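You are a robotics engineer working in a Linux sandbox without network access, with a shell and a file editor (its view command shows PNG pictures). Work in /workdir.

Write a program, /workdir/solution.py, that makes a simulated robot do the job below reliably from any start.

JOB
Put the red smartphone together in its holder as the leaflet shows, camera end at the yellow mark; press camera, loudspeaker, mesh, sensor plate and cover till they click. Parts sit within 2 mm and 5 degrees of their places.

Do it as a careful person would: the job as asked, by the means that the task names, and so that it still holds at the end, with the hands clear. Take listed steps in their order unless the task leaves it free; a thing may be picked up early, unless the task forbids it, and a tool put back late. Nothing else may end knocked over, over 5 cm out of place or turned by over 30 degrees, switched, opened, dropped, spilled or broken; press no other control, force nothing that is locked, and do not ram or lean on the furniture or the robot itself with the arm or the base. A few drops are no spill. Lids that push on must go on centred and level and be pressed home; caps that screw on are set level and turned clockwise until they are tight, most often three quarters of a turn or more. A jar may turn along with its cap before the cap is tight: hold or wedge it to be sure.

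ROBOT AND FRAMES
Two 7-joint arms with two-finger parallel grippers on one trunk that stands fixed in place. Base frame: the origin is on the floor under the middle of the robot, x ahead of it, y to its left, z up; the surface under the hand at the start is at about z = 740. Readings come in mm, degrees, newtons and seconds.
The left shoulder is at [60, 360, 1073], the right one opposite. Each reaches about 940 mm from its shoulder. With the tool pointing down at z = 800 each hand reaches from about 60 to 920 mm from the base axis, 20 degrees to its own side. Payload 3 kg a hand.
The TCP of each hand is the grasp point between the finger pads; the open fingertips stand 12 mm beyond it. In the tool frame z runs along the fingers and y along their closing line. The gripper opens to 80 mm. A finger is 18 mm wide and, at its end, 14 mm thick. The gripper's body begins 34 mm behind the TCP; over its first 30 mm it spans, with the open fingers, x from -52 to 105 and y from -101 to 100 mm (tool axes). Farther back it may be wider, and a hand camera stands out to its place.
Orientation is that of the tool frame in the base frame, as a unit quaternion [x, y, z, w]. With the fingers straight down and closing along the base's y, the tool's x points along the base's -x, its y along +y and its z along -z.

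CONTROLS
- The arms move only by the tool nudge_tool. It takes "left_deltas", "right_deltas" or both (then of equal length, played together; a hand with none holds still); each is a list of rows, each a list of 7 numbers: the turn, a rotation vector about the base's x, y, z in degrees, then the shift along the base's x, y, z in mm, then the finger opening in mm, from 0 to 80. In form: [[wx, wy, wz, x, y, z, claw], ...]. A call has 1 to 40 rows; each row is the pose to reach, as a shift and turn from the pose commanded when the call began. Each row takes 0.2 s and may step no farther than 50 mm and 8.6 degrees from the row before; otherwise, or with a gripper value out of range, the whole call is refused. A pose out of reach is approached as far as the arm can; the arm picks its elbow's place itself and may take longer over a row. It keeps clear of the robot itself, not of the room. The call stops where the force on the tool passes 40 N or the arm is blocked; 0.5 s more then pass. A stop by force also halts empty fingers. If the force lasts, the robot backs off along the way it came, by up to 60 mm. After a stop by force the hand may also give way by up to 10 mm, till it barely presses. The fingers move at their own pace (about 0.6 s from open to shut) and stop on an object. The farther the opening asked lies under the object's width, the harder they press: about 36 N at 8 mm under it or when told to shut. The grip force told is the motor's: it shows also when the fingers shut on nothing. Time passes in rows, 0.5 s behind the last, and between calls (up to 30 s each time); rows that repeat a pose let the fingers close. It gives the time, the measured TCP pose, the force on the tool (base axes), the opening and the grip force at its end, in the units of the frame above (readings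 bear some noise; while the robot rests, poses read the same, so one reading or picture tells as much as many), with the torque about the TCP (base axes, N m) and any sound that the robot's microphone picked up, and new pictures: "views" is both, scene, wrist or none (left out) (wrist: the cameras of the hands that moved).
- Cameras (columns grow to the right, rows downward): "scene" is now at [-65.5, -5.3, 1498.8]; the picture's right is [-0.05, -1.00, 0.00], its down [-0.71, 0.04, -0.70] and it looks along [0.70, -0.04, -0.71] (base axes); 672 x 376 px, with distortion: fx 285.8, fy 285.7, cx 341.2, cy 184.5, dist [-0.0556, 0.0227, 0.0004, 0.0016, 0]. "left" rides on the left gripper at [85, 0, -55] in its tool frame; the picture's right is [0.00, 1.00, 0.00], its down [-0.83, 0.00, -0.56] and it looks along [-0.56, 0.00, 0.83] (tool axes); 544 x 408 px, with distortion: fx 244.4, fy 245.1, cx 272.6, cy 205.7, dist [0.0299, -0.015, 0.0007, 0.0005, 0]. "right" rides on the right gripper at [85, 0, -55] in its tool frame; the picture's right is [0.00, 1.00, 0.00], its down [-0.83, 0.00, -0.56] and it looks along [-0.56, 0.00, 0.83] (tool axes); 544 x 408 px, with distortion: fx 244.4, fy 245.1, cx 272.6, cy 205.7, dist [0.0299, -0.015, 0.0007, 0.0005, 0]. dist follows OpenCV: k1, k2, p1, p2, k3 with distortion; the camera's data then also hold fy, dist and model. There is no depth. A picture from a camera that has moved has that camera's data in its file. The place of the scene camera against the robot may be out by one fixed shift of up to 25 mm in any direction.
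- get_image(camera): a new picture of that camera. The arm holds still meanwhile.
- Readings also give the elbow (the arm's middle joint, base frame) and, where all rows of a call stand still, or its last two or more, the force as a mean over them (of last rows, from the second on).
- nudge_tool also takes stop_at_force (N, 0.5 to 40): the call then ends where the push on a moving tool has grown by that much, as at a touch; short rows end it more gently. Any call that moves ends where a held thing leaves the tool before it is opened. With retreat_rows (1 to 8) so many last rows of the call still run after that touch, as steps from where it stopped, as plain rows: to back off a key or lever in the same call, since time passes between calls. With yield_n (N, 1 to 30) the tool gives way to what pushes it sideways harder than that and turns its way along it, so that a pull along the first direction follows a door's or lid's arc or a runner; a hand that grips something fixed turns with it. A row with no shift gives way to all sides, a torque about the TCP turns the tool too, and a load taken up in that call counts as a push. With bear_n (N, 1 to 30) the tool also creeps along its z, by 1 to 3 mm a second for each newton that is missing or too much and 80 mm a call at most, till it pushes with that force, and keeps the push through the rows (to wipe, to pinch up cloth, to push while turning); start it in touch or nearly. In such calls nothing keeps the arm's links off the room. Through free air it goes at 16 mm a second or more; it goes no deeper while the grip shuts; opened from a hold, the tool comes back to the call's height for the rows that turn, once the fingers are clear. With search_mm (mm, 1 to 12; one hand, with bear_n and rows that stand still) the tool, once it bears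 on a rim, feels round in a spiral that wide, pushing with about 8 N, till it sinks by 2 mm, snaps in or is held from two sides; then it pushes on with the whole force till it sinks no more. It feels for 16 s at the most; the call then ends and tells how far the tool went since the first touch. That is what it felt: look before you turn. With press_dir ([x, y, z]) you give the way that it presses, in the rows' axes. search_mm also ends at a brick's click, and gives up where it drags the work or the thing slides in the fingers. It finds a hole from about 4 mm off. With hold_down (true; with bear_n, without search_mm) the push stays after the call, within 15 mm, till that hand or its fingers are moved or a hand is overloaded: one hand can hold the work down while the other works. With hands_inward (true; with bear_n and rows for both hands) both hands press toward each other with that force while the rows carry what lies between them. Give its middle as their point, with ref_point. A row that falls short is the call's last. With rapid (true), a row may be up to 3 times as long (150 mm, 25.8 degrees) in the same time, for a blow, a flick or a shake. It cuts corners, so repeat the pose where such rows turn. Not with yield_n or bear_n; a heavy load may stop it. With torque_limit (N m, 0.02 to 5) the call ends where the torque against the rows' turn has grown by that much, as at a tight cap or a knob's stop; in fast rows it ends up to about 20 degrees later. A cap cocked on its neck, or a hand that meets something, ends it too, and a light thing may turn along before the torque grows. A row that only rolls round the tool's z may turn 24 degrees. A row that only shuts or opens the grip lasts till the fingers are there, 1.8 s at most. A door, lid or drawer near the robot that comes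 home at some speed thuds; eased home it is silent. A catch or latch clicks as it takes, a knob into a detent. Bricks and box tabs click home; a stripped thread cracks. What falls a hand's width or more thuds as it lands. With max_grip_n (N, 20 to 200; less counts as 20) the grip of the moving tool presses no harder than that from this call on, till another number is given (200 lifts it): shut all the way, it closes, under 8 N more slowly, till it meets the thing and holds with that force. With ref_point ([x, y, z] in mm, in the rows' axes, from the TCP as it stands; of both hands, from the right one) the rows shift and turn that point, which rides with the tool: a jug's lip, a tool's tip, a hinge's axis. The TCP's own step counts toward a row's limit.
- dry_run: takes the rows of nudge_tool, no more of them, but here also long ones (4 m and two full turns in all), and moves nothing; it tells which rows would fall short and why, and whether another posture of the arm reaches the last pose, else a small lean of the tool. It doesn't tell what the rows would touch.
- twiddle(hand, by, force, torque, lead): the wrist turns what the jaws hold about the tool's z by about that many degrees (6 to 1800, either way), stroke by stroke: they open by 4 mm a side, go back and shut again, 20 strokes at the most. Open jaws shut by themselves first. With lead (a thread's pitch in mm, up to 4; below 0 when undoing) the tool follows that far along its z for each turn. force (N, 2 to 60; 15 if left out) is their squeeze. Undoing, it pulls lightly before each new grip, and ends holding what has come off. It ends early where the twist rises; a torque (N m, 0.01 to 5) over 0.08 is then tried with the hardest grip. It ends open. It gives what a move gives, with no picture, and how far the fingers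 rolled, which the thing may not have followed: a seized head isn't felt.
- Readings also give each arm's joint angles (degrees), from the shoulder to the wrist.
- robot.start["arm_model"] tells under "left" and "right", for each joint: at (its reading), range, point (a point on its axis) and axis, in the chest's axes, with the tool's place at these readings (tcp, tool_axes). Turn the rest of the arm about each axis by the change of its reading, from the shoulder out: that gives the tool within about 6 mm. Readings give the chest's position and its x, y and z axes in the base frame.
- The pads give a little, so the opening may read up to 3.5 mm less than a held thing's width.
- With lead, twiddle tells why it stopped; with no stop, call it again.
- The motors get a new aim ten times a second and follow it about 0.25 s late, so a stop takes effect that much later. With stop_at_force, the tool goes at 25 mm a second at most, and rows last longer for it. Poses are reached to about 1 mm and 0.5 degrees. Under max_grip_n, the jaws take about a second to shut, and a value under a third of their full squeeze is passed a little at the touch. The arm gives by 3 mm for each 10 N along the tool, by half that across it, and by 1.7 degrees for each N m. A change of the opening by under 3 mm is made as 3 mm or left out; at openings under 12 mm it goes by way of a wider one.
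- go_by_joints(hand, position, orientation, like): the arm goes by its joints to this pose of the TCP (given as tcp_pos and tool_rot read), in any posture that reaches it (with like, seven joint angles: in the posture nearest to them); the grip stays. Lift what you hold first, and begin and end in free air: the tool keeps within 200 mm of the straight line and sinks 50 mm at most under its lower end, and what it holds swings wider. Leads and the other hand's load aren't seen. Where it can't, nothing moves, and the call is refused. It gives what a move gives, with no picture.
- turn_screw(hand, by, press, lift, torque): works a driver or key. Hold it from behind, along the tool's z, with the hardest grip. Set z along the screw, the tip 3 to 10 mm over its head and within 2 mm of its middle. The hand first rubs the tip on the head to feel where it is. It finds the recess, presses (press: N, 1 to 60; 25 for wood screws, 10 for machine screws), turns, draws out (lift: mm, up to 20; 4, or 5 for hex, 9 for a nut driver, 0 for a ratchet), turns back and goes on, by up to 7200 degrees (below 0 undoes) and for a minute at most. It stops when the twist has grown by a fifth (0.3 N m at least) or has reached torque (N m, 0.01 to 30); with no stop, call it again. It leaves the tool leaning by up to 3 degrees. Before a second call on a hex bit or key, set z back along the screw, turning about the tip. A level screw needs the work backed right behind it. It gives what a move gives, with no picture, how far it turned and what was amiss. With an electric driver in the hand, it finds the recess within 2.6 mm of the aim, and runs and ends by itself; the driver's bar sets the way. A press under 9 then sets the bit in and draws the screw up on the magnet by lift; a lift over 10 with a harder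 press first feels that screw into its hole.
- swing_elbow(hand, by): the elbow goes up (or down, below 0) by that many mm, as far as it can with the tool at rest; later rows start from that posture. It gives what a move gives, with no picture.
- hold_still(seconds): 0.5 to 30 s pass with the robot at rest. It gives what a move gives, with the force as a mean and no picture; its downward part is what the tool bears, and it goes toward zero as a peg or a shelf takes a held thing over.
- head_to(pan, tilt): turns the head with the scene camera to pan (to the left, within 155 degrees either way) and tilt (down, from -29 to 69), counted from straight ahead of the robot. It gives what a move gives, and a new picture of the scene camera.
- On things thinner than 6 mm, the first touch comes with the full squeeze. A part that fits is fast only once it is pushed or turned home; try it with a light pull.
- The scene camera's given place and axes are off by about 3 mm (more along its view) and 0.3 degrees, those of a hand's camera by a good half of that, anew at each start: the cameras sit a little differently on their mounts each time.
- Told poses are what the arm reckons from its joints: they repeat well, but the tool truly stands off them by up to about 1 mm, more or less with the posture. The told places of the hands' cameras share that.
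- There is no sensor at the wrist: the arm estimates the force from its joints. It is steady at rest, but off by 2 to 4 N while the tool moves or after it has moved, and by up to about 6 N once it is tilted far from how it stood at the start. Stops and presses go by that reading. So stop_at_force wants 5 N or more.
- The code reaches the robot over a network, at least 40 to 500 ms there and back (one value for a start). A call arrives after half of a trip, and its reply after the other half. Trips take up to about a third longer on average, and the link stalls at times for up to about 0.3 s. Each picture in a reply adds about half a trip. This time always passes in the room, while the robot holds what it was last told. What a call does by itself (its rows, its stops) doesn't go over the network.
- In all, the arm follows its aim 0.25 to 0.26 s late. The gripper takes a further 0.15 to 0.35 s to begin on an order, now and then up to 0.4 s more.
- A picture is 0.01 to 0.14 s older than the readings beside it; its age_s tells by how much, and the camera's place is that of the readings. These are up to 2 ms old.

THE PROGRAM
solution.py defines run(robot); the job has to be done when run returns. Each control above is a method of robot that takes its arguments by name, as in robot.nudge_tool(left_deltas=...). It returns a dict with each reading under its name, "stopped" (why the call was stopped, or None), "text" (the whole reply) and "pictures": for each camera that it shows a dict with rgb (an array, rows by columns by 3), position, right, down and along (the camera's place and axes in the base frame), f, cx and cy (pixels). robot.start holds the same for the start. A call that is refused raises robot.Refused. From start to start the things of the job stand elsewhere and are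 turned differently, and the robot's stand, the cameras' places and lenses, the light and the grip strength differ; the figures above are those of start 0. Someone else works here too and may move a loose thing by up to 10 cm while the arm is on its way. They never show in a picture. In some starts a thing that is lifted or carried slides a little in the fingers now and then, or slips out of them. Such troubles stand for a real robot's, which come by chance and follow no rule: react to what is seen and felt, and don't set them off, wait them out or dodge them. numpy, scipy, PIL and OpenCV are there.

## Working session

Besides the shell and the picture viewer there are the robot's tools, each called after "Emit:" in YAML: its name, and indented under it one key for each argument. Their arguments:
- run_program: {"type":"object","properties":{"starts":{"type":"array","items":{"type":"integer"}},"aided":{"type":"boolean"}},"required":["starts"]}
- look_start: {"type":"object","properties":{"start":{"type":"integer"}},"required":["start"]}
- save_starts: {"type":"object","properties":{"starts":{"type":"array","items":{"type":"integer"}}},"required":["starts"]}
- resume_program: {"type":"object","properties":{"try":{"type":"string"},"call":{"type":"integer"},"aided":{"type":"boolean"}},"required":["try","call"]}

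Start 0 reads:
time_s: 0.0
left_tcp_pos: [652.6, 200.1, 1057.5]
left_tool_rot: [0.0, 1.0, 0.0, 0.0]
left_ft_force: [0.0, 0.0, 0.0]
left_torque: [0.0, 0.0, 0.0]
left_grip_width: 80.0
left_finger_force: 0.0
left_joint angles: [10.5, 12.0, 5.0, 105.0, -1.2, 63.1, 15.9]
left_elbow: [201.8, 326.1, 1365.0]
right_tcp_pos: [610.6, -327.6, 1036.4]
right_tool_rot: [0.0, 1.0, 0.0, -0.001]
right_ft_force: [0.0, 0.0, 0.0]
right_torque: [0.0, 0.0, 0.0]
right_grip_width: 80.0
right_finger_force: 0.1
right_joint angles: [5.3, 2.7, -1.9, 120.5, 0.1, 56.9, 3.2]
right_elbow: [156.9, -354.1, 1385.0]
chest position: [-0.1, 0.0, 1073.1]
chest axes: [[1.0, 0.0, 0.0], [0.0, 1.0, 0.0], [0.0, 0.0, 1.0]]
head pan, tilt: [-3.1, 45.3]
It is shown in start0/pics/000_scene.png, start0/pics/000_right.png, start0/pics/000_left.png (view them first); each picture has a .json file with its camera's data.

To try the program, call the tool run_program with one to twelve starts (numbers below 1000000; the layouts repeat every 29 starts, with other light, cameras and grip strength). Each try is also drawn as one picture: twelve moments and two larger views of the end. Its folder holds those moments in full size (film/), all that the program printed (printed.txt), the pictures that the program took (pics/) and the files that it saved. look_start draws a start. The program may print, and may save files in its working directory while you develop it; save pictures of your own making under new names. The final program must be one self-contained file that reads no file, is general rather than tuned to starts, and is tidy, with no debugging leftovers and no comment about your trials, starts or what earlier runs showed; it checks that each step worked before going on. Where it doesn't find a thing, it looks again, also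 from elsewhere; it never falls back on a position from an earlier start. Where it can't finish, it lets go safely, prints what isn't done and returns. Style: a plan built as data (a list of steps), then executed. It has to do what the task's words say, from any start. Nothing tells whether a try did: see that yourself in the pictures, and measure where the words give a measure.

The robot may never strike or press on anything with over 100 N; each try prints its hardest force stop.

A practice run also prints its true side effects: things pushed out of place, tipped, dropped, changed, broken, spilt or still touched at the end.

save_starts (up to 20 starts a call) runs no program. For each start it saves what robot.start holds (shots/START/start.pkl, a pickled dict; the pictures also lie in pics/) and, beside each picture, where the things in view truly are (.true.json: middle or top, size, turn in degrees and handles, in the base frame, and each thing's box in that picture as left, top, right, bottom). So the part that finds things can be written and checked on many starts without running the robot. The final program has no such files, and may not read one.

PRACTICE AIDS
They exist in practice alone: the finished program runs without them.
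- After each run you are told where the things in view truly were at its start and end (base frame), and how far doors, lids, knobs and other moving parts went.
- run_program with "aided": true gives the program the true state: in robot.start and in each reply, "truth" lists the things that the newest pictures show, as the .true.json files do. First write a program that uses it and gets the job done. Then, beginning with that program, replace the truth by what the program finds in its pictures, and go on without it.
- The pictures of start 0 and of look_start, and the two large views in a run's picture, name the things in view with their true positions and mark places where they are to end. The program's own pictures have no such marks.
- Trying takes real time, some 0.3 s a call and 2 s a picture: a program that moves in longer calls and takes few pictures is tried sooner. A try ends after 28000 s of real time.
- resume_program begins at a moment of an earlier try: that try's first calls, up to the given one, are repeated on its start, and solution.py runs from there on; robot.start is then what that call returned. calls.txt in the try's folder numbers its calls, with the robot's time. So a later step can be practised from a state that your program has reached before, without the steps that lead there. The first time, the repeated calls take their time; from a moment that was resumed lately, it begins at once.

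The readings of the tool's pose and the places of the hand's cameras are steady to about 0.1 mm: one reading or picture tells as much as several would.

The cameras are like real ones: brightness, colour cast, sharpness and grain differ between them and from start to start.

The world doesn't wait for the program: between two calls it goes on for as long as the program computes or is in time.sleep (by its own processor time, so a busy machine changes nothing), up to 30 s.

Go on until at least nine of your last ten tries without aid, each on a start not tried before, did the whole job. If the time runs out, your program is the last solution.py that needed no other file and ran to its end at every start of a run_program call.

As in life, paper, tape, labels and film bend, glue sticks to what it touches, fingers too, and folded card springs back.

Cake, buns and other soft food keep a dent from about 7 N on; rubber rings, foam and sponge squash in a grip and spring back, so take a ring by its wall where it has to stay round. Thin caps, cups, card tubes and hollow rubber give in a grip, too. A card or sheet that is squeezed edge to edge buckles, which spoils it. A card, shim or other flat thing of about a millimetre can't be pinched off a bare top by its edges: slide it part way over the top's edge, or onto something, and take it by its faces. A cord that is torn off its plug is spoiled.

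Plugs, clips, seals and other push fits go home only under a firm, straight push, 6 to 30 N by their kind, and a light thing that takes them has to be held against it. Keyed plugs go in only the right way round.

```bash
cd /workdir; ls -laR . | head -50; cat start0/pics/*.json; nproc; free -g; python3 -c "import cv2, scipy, numpy, sys; print(cv2.__version__, scipy.__version__, numpy.__version__, sys.version)"
```

```text
.:
total 16
drwxr-xr-x  4 agent agent 4096 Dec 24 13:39 .
drwxr-xr-x 22 root  root  4096 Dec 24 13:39 ..
drwxr-xr-x  2 agent agent 4096 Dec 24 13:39 pics
drwxr-xr-x  3 agent agent 4096 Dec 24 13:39 start0

./pics:
total 8
drwxr-xr-x 2 agent agent 4096 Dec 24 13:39 .
drwxr-xr-x 4 agent agent 4096 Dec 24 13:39 ..

./start0:
total 12
drwxr-xr-x 3 agent agent 4096 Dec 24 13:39 .
drwxr-xr-x 4 agent agent 4096 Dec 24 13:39 ..
drwxr-xr-x 2 agent agent 4096 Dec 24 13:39 pics

./start0/pics:
total 936
drwxr-xr-x 2 agent agent   4096 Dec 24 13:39 .
drwxr-xr-x 3 agent agent   4096 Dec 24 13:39 ..
-rw-r--r-- 1 agent agent    270 Jan  1  1970 000_left.json
-rw-r--r-- 1 agent agent 272410 Jan  1  1970 000_left.png
-rw-r--r-- 1 agent agent    271 Jan  1  1970 000_right.json
-rw-r--r-- 1 agent agent 308855 Jan  1  1970 000_right.png
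-rw-r--r-- 1 agent agent    274 Jan  1  1970 000_scene.json
-rw-r--r-- 1 agent agent 348426 Jan  1  1970 000_scene.png
{"position": [567.2, 200.1, 1112.0], "right": [-0.0011, 1.0, 0.0017], "down": [0.8267, -0.0001, 0.5626], "along": [0.5626, 0.002, -0.8267], "f": 244.4, "cx": 272.6, "cy": 205.7, "fy": 245.1, "dist": [0.0299, -0.015, 0.0007, 0.0005, 0], "model": "radial", "age_s": 0.099}{"position": [525.9, -328.6, 1091.3], "right": [-0.0019, 1.0, 0.0018], "down": [0.8273, 0.0005, 0.5619], "along": [0.5619, 0.0025, -0.8273], "f": 244.4, "cx": 272.6, "cy": 205.7, "fy": 245.1, "dist": [0.0299, -0.015, 0.0007, 0.0005, 0], "model": "radial", "age_s": 0.078}{"position": [-65.5, -5.3, 1498.8], "right": [-0.0537, -0.9986, 0.0], "down": [-0.7099, 0.0382, -0.7033], "along": [0.7023, -0.0378, -0.7109], "f": 285.8, "cx": 341.2, "cy": 184.5, "fy": 285.7, "dist": [-0.0556, 0.0227, 0.0004, 0.0016, 0], "model": "radial", "age_s": 0.098}2
               total        used        free      shared  buff/cache   available
Mem:               3           0           3           0           0           3
Swap:              0           0           0
4.12.0 1.16.1 2.3.5 3.13.15 (main, Aug  5 2026, 12:25:43) [GCC 15.3.0]
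```

View /workdir/start0/pics/000_scene.png

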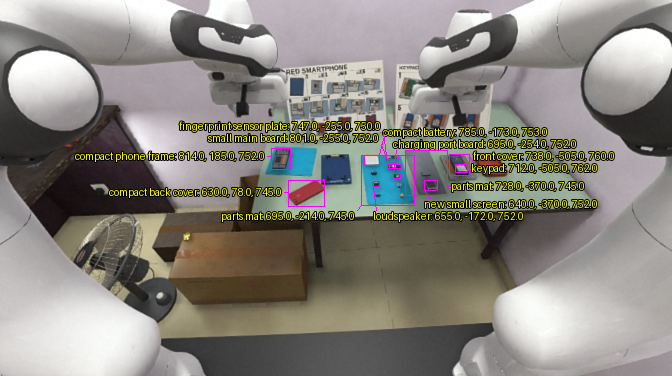

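View /workdir/start0/pics/000_right.png

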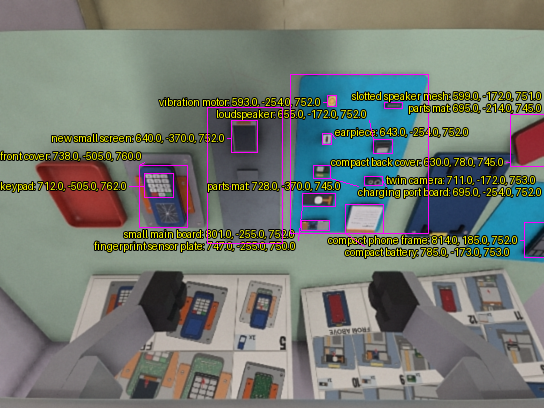

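View /workdir/start0/pics/000_left.png

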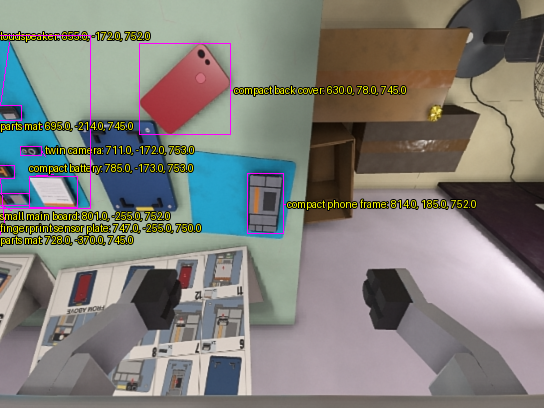

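Emit:
save_starts:
  starts: [0,1,2,3,4,5,6,7,8,9,10,11,12,13,14,15,16,17,18,19]

```text
shots/0: start.pkl, pics/000_scene.true.json, pics/000_right.true.json, pics/000_left.true.json
shots/1: start.pkl, pics/000_scene.true.json, pics/000_right.true.json, pics/000_left.true.json
shots/2: start.pkl, pics/000_scene.true.json, pics/000_right.true.json, pics/000_left.true.json
shots/3: start.pkl, pics/000_scene.true.json, pics/000_right.true.json, pics/000_left.true.json
shots/4: start.pkl, pics/000_scene.true.json, pics/000_right.true.json, pics/000_left.true.json
shots/5: start.pkl, pics/000_scene.true.json, pics/000_right.true.json, pics/000_left.true.json
shots/6: start.pkl, pics/000_scene.true.json, pics/000_right.true.json, pics/000_left.true.json
shots/7: start.pkl, pics/000_scene.true.json, pics/000_right.true.json, pics/000_left.true.json
shots/8: start.pkl, pics/000_scene.true.json, pics/000_right.true.json, pics/000_left.true.json
shots/9: start.pkl, pics/000_scene.true.json, pics/000_right.true.json, pics/000_left.true.json
shots/10: start.pkl, pics/000_scene.true.json, pics/000_right.true.json, pics/000_left.true.json
shots/11: start.pkl, pics/000_scene.true.json, pics/000_right.true.json, pics/000_left.true.json
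shots/12: start.pkl, pics/000_scene.true.json, pics/000_right.true.json, pics/000_left.true.json
shots/13: start.pkl, pics/000_scene.true.json, pics/000_right.true.json, pics/000_left.true.json
shots/14: start.pkl, pics/000_scene.true.json, pics/000_right.true.json, pics/000_left.true.json
shots/15: start.pkl, pics/000_scene.true.json, pics/000_right.true.json, pics/000_left.true.json
shots/16: start.pkl, pics/000_scene.true.json, pics/000_right.true.json, pics/000_left.true.json
shots/17: start.pkl, pics/000_scene.true.json, pics/000_right.true.json, pics/000_left.true.json
shots/18: start.pkl, pics/000_scene.true.json, pics/000_right.true.json, pics/000_left.true.json
shots/19: start.pkl, pics/000_scene.true.json, pics/000_right.true.json, pics/000_left.true.json
```

Emit:
look_start:
  start: 1

```text
time_s: 0.0
left_tcp_pos: [635.5, 216.5, 1017.8]
left_tool_rot: [0.001, 1.0, 0.001, 0.0]
left_ft_force: [0.0, 0.0, 0.0]
left_torque: [0.0, 0.0, 0.0]
left_grip_width: 80.1
left_finger_force: 0.1
left_joint angles: [9.1, 10.7, 5.1, 112.8, -1.2, 56.5, 14.8]
left_elbow: [197.0, 331.1, 1367.9]
right_tcp_pos: [452.2, -248.4, 1018.7]
right_tool_rot: [0.0, 1.0, 0.0, 0.0]
right_ft_force: [0.0, 0.0, 0.0]
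right_torque: [0.0, 0.0, 0.0]
right_grip_width: 80.1
right_finger_force: 0.0
right_joint angles: [8.6, -20.6, 7.2, 148.5, 3.2, 52.0, 13.4]
right_elbow: [24.1, -354.9, 1397.9]
chest position: [-0.1, -0.1, 1073.1]
chest axes: [[1.0, 0.0, 0.0], [0.0, 1.0, 0.0], [0.0, 0.0, 1.0]]
head pan, tilt: [0.0, 42.4]
pictures: runs/002_start1/pics/000_scene.png, runs/002_start1/pics/000_right.png, runs/002_start1/pics/000_left.png
```

```bash
cd /workdir; ls shots/0 shots/0/pics; cat shots/0/pics/000_scene.true.json; echo; cat shots/0/pics/000_right.true.json; echo; python3 -c "
import pickle
d=pickle.load(open('shots/0/start.pkl','rb'))
for k,v in d.items():
    if k=='pictures':
        for c,p in v.items(): print(c,{a:(b if a!='rgb' else b.shape) for a,b in p.items()})
    else: print(k,':',v)
"
```

```text
shots/0:
pics
start.pkl

shots/0/pics:
000_left.json
000_left.png
000_left.true.json
000_right.json
000_right.png
000_right.true.json
000_scene.json
000_scene.png
000_scene.true.json
{"time_s": 0.0, "things": [{"name": "compact phone frame", "centre": [814.0, 185.0, 752.0], "size": [58.0, 124.0, 5.0], "yaw": -95.0, "tilt": 0, "foot_top_z": [750.0, 755.0], "box": [271, 148, 290, 169]}, {"name": "earpiece", "centre": [643.0, -254.0, 752.0], "size": [11.0, 13.0, 5.0], "yaw": -87.0, "tilt": 0, "foot_top_z": [750.0, 755.0]}, {"name": "vibration motor", "centre": [593.0, -254.0, 752.0], "size": [10.0, 13.0, 5.0], "yaw": -93.0, "tilt": 0, "foot_top_z": [750.0, 755.0]}, {"name": "charging port board", "centre": [695.0, -254.0, 752.0], "size": [25.0, 18.0, 4.0], "yaw": -93.0, "tilt": 0, "foot_top_z": [750.0, 754.0], "box": [393, 173, 400, 178]}, {"name": "small main board", "centre": [801.0, -255.0, 752.0], "size": [48.0, 22.0, 4.0], "yaw": -88.0, "tilt": 0, "foot_top_z": [750.0, 754.0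], "box": [385, 155, 398, 159]}, {"name": "compact battery", "centre": [785.0, -173.0, 753.0], "size": [51.0, 56.0, 6.0], "yaw": -92.0, "tilt": 0, "foot_top_z": [750.0, 756.0], "box": [364, 155, 379, 165]}, {"name": "twin camera", "centre": [711.0, -172.0, 753.0], "size": [24.0, 13.0, 7.0], "yaw": -94.0, "tilt": 0, "foot_top_z": [750.0, 757.0]}, {"name": "loudspeaker", "centre": [655.0, -172.0, 752.0], "size": [24.0, 18.0, 5.0], "yaw": -87.0, "tilt": 0, "foot_top_z": [750.0, 755.0], "box": [373, 181, 379, 186]}, {"name": "slotted speaker mesh", "centre": [599.0, -172.0, 751.0], "size": [20.0, 6.0, 3.0], "yaw": -90.0, "tilt": 0, "foot_top_z": [750.0, 753.0]}, {"name": "fingerprint sensor plate", "centre": [747.0, -255.0, 750.0], "size": [51.0, 22.0, 5.0], "yaw": -92.0, "tilt": 0, "foot_top_z": [748.0, 753.0], "box": [387, 164, 401, 168]}, {"name": "compact back cover", "centre": [630.0, 78.0, 745.0], "size": [58.0, 124.0, 10.0], "yaw": 35.0, "tilt": 0, "foot_top_z": [740.0, 750.0], "box": [288, 180, 324, 206]}, {"name": "new small screen", "centre": [640.0, -370.0, 752.0], "size": [34.0, 44.0, 4.0], "yaw": -90.0, "tilt": 0, "foot_top_z": [750.0, 754.0], "box": [424, 180, 437, 190]}, {"name": "parts mat", "centre": [728.0, -370.0, 745.0], "size": [104.0, 250.0, 10.0], "yaw": -90.0, "tilt": 0, "foot_top_z": [740.0, 750.0], "box": [405, 150, 447, 195]}, {"name": "parts mat", "centre": [695.0, -214.0, 745.0], "size": [164.0, 260.0, 10.0], "yaw": -90.0, "tilt": 0, "foot_top_z": [740.0, 750.0], "box": [361, 155, 414, 205]}, {"name": "keypad", "centre": [712.0, -505.0, 762.0], "size": [38.0, 44.0, 8.0], "yaw": -90.0, "tilt": 0, "foot_top_z": [758.0, 766.0], "box": [455, 164, 467, 172]}, {"name": "front cover", "centre": [738.0, -505.0, 760.0], "size": [48.0, 112.0, 9.0], "yaw":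 -90.0, "tilt": 0, "foot_top_z": [756.0, 765.0], "box": [449, 154, 469, 175]}]}
{"time_s": 0.0, "things": [{"name": "compact phone frame", "centre": [814.0, 185.0, 752.0], "size": [58.0, 124.0, 5.0], "yaw": -95.0, "tilt": 0, "foot_top_z": [750.0, 755.0], "box": [524, 222, 552, 257]}, {"name": "earpiece", "centre": [643.0, -254.0, 752.0], "size": [11.0, 13.0, 5.0], "yaw": -87.0, "tilt": 0, "foot_top_z": [750.0, 755.0], "box": [322, 133, 331, 144]}, {"name": "vibration motor", "centre": [593.0, -254.0, 752.0], "size": [10.0, 13.0, 5.0], "yaw": -93.0, "tilt": 0, "foot_top_z": [750.0, 755.0], "box": [327, 95, 336, 106]}, {"name": "charging port board", "centre": [695.0, -254.0, 752.0], "size": [25.0, 18.0, 4.0], "yaw": -93.0, "tilt": 0, "foot_top_z": [750.0, 754.0], "box": [313, 165, 330, 178]}, {"name": "small main board", "centre": [801.0, -255.0, 752.0], "size": [48.0, 22.0, 4.0], "yaw": -88.0, "tilt": 0, "foot_top_z": [750.0, 754.0], "box": [301, 220, 329, 230]}, {"name": "compact battery", "centre": [785.0, -173.0, 753.0], "size": [51.0, 56.0, 6.0], "yaw": -92.0, "tilt": 0, "foot_top_z": [750.0, 756.0], "box": [345, 204, 383, 233]}, {"name": "twin camera", "centre": [711.0, -172.0, 753.0], "size": [24.0, 13.0, 7.0], "yaw": -94.0, "tilt": 0, "foot_top_z": [750.0, 757.0], "box": [364, 176, 382, 185]}, {"name": "loudspeaker", "centre": [655.0, -172.0, 752.0], "size": [24.0, 18.0, 5.0], "yaw": -87.0, "tilt": 0, "foot_top_z": [750.0, 755.0], "box": [373, 139, 392, 153]}, {"name": "slotted speaker mesh", "centre": [599.0, -172.0, 751.0], "size": [20.0, 6.0, 3.0], "yaw": -90.0, "tilt": 0, "foot_top_z": [750.0, 753.0], "box": [384, 102, 402, 108]}, {"name": "fingerprint sensor plate", "centre": [747.0, -255.0, 750.0], "size": [51.0, 22.0, 5.0], "yaw": -92.0, "tilt": 0, "foot_top_z":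 [748.0, 753.0], "box": [302, 193, 335, 206]}, {"name": "compact back cover", "centre": [630.0, 78.0, 745.0], "size": [58.0, 124.0, 10.0], "yaw": 35.0, "tilt": 0, "foot_top_z": [740.0, 750.0], "box": [510, 114, 552, 166]}, {"name": "new small screen", "centre": [640.0, -370.0, 752.0], "size": [34.0, 44.0, 4.0], "yaw": -90.0, "tilt": 0, "foot_top_z": [750.0, 754.0], "box": [231, 120, 257, 152]}, {"name": "parts mat", "centre": [728.0, -370.0, 745.0], "size": [104.0, 250.0, 10.0], "yaw": -90.0, "tilt": 0, "foot_top_z": [740.0, 750.0], "box": [207, 107, 282, 243]}, {"name": "parts mat", "centre": [695.0, -214.0, 745.0], "size": [164.0, 260.0, 10.0], "yaw": -90.0, "tilt": 0, "foot_top_z": [740.0, 750.0], "box": [290, 74, 428, 233]}, {"name": "keypad", "centre": [712.0, -505.0, 762.0], "size": [38.0, 44.0, 8.0], "yaw": -90.0, "tilt": 0, "foot_top_z": [758.0, 766.0], "box": [144, 173, 173, 197]}, {"name": "front cover", "centre": [738.0, -505.0, 760.0], "size": [48.0, 112.0, 9.0], "yaw": -90.0, "tilt": 0, "foot_top_z": [756.0, 765.0], "box": [139, 165, 187, 227]}]}
stopped : None
text : time_s: 0.0
left_tcp_pos: [652.6, 200.1, 1057.5]
left_tool_rot: [0.0, 1.0, 0.0, 0.0]
left_ft_force: [0.0, 0.0, 0.0]
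left_torque: [0.0, 0.0, 0.0]
left_grip_width: 80.0
left_finger_force: 0.0
left_joint angles: [10.5, 12.0, 5.0, 105.0, -1.2, 63.1, 15.9]
left_elbow: [201.8, 326.1, 1365.0]
right_tcp_pos: [610.6, -327.6, 1036.4]
right_tool_rot: [0.0, 1.0, 0.0, -0.001]
right_ft_force: [0.0, 0.0, 0.0]
right_torque: [0.0, 0.0, 0.0]
right_grip_width: 80.0
right_finger_force: 0.1
right_joint angles: [5.3, 2.7, -1.9, 120.5, 0.1, 56.9, 3.2]
right_elbow: [156.9, -354.1, 1385.0]
chest position: [-0.1, 0.0, 1073.1]
chest axes: [[1.0, 0.0, 0.0], [0.0, 1.0, 0.0], [0.0, 0.0, 1.0]]
head pan, tilt: [-3.1, 45.3]
time_s : 0.0
left_tcp_pos : [652.6, 200.1, 1057.5]
left_tool_rot : [0.0, 1.0, 0.0, 0.0]
left_ft_force : [0.0, 0.0, 0.0]
left_torque : [0.0, 0.0, 0.0]
left_grip_width : 80.0
left_finger_force : 0.0
left_joint angles : [10.5, 12.0, 5.0, 105.0, -1.2, 63.1, 15.9]
left_elbow : [201.8, 326.1, 1365.0]
right_tcp_pos : [610.6, -327.6, 1036.4]
right_tool_rot : [0.0, 1.0, 0.0, -0.001]
right_ft_force : [0.0, 0.0, 0.0]
right_torque : [0.0, 0.0, 0.0]
right_grip_width : 80.0
right_finger_force : 0.1
right_joint angles : [5.3, 2.7, -1.9, 120.5, 0.1, 56.9, 3.2]
right_elbow : [156.9, -354.1, 1385.0]
chest position : [-0.1, 0.0, 1073.1]
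chest axes : [[1.0, 0.0, 0.0], [0.0, 1.0, 0.0], [0.0, 0.0, 1.0]]
head pan, tilt : [-3.1, 45.3]
scene {'position': array([ -65.5,   -5.3, 1498.8]), 'right': array([-0.0537, -0.9986,  0.    ]), 'down': array([-0.7099,  0.0382, -0.7033]), 'along': array([ 0.7023, -0.0378, -0.7109]), 'f': 285.8, 'cx': 341.2, 'cy': 184.5, 'fy': 285.7, 'dist': array([-0.0556,  0.0227,  0.0004,  0.0016,  0.    ]), 'model': 'radial', 'age_s': 0.098, 'rgb': (376, 672, 3)}
right {'position': array([ 525.9, -328.6, 1091.3]), 'right': array([-0.0019,  1.    ,  0.0018]), 'down': array([8.273e-01, 5.000e-04, 5.619e-01]), 'along': array([ 0.5619,  0.0025, -0.8273]), 'f': 244.4, 'cx': 272.6, 'cy': 205.7, 'fy': 245.1, 'dist': array([ 0.0299, -0.015 ,  0.0007,  0.0005,  0.    ]), 'model': 'radial', 'age_s': 0.078, 'rgb': (408, 544, 3)}
left {'position': array([ 567.2,  200.1, 1112. ]), 'right': array([-0.0011,  1.    ,  0.0017]), 'down': array([ 8.267e-01, -1.000e-04,  5.626e-01]), 'along': array([ 0.5626,  0.002 , -0.8267]), 'f': 244.4, 'cx': 272.6, 'cy': 205.7, 'fy': 245.1, 'dist': array([ 0.0299, -0.015 ,  0.0007,  0.0005,  0.    ]), 'model': 'radial', 'age_s': 0.099, 'rgb': (408, 544, 3)}
arm_model : {'left': {'at': [10.49, 12.0, 4.97, 105.0, -1.16, 63.06, 15.89], 'range': [[-164.0, 164.0], [-99.0, 99.0], [-164.0, 164.0], [6.0, 174.0], [-164.0, 164.0], [-33.0, 179.0], [-209.0, 119.0]], 'point': [[60.0, 360.0, 0.0], [60.0, 360.0, 0.0], [124.6, 348.0, 309.1], [202.3, 326.4, 292.0], [568.0, 224.1, 191.5], [568.0, 224.1, 191.5], [652.6, 200.0, 84.5]], 'axis': [[0.0, 0.0, -1.0], [0.1821, 0.9833, 0.0], [-0.2044, 0.0379, -0.9782], [0.2647, 0.9642, -0.018], [-0.8574, 0.2438, 0.4533], [0.2736, 0.9619, 0.0], [0.0002, -0.0001, 1.0]], 'slides': [False, False, False, False, False, False, False], 'tcp': [652.6, 200.1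, -15.5], 'tool_axes': [[-1.0, -0.0002, 0.0002], [-0.0002, 1.0, 0.0001], [-0.0002, 0.0001, -1.0]]}, 'right': {'at': [5.27, 2.73, -1.94, 120.49, 0.12, 56.85, 3.22], 'range': [[-164.0, 164.0], [-99.0, 99.0], [-164.0, 164.0], [6.0, 174.0], [-164.0, 164.0], [-33.0, 179.0], [-209.0, 119.0]], 'point': [[60.0, -360.0, 0.0], [60.0, -360.0, 0.0], [75.0, -358.6, 315.6], [157.3, -353.8, 311.7], [523.1, -332.8, 170.3], [523.1, -332.8, 170.3], [610.8, -327.7, 63.2]], 'axis': [[0.0, 0.0, 1.0], [-0.0919, 0.9958, 0.0], [0.0475, 0.0044, 0.9989], [-0.0581, 0.9983, -0.0016], [0.8351, 0.0478, -0.5479], [-0.057, 0.9984, 0.0001], [-0.0013, 0.0001, -1.0]], 'slides': [False, False, False, False, False, False, False], 'tcp': [610.7, -327.7, -36.8], 'tool_axes': [[-1.0, -0.0008, 0.0013], [-0.0008, 1.0, 0.0001], [-0.0013, 0.0001, -1.0]]}}
```

View /workdir/runs/002_start1/pics/000_scene.png

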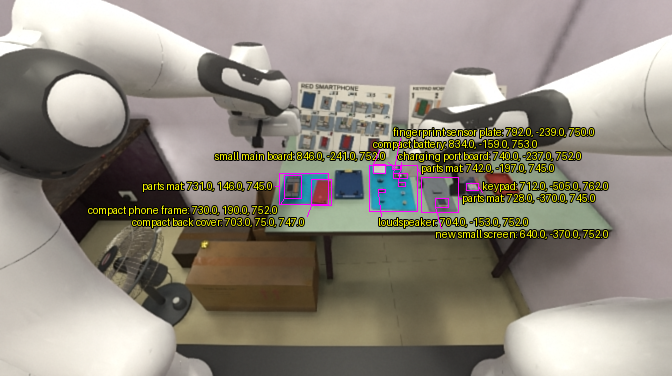

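Emit:
save_starts:
  starts: [20,21,22,23,24,25,26,27,28]

```text
shots/20: start.pkl, pics/000_scene.true.json, pics/000_right.true.json, pics/000_left.true.json
shots/21: start.pkl, pics/000_scene.true.json, pics/000_right.true.json, pics/000_left.true.json
shots/22: start.pkl, pics/000_scene.true.json, pics/000_right.true.json, pics/000_left.true.json
shots/23: start.pkl, pics/000_scene.true.json, pics/000_right.true.json, pics/000_left.true.json
shots/24: start.pkl, pics/000_scene.true.json, pics/000_right.true.json, pics/000_left.true.json
shots/25: start.pkl, pics/000_scene.true.json, pics/000_right.true.json, pics/000_left.true.json
shots/26: start.pkl, pics/000_scene.true.json, pics/000_right.true.json, pics/000_left.true.json
shots/27: start.pkl, pics/000_scene.true.json, pics/000_right.true.json, pics/000_left.true.json
shots/28: start.pkl, pics/000_scene.true.json, pics/000_right.true.json, pics/000_left.true.json
```

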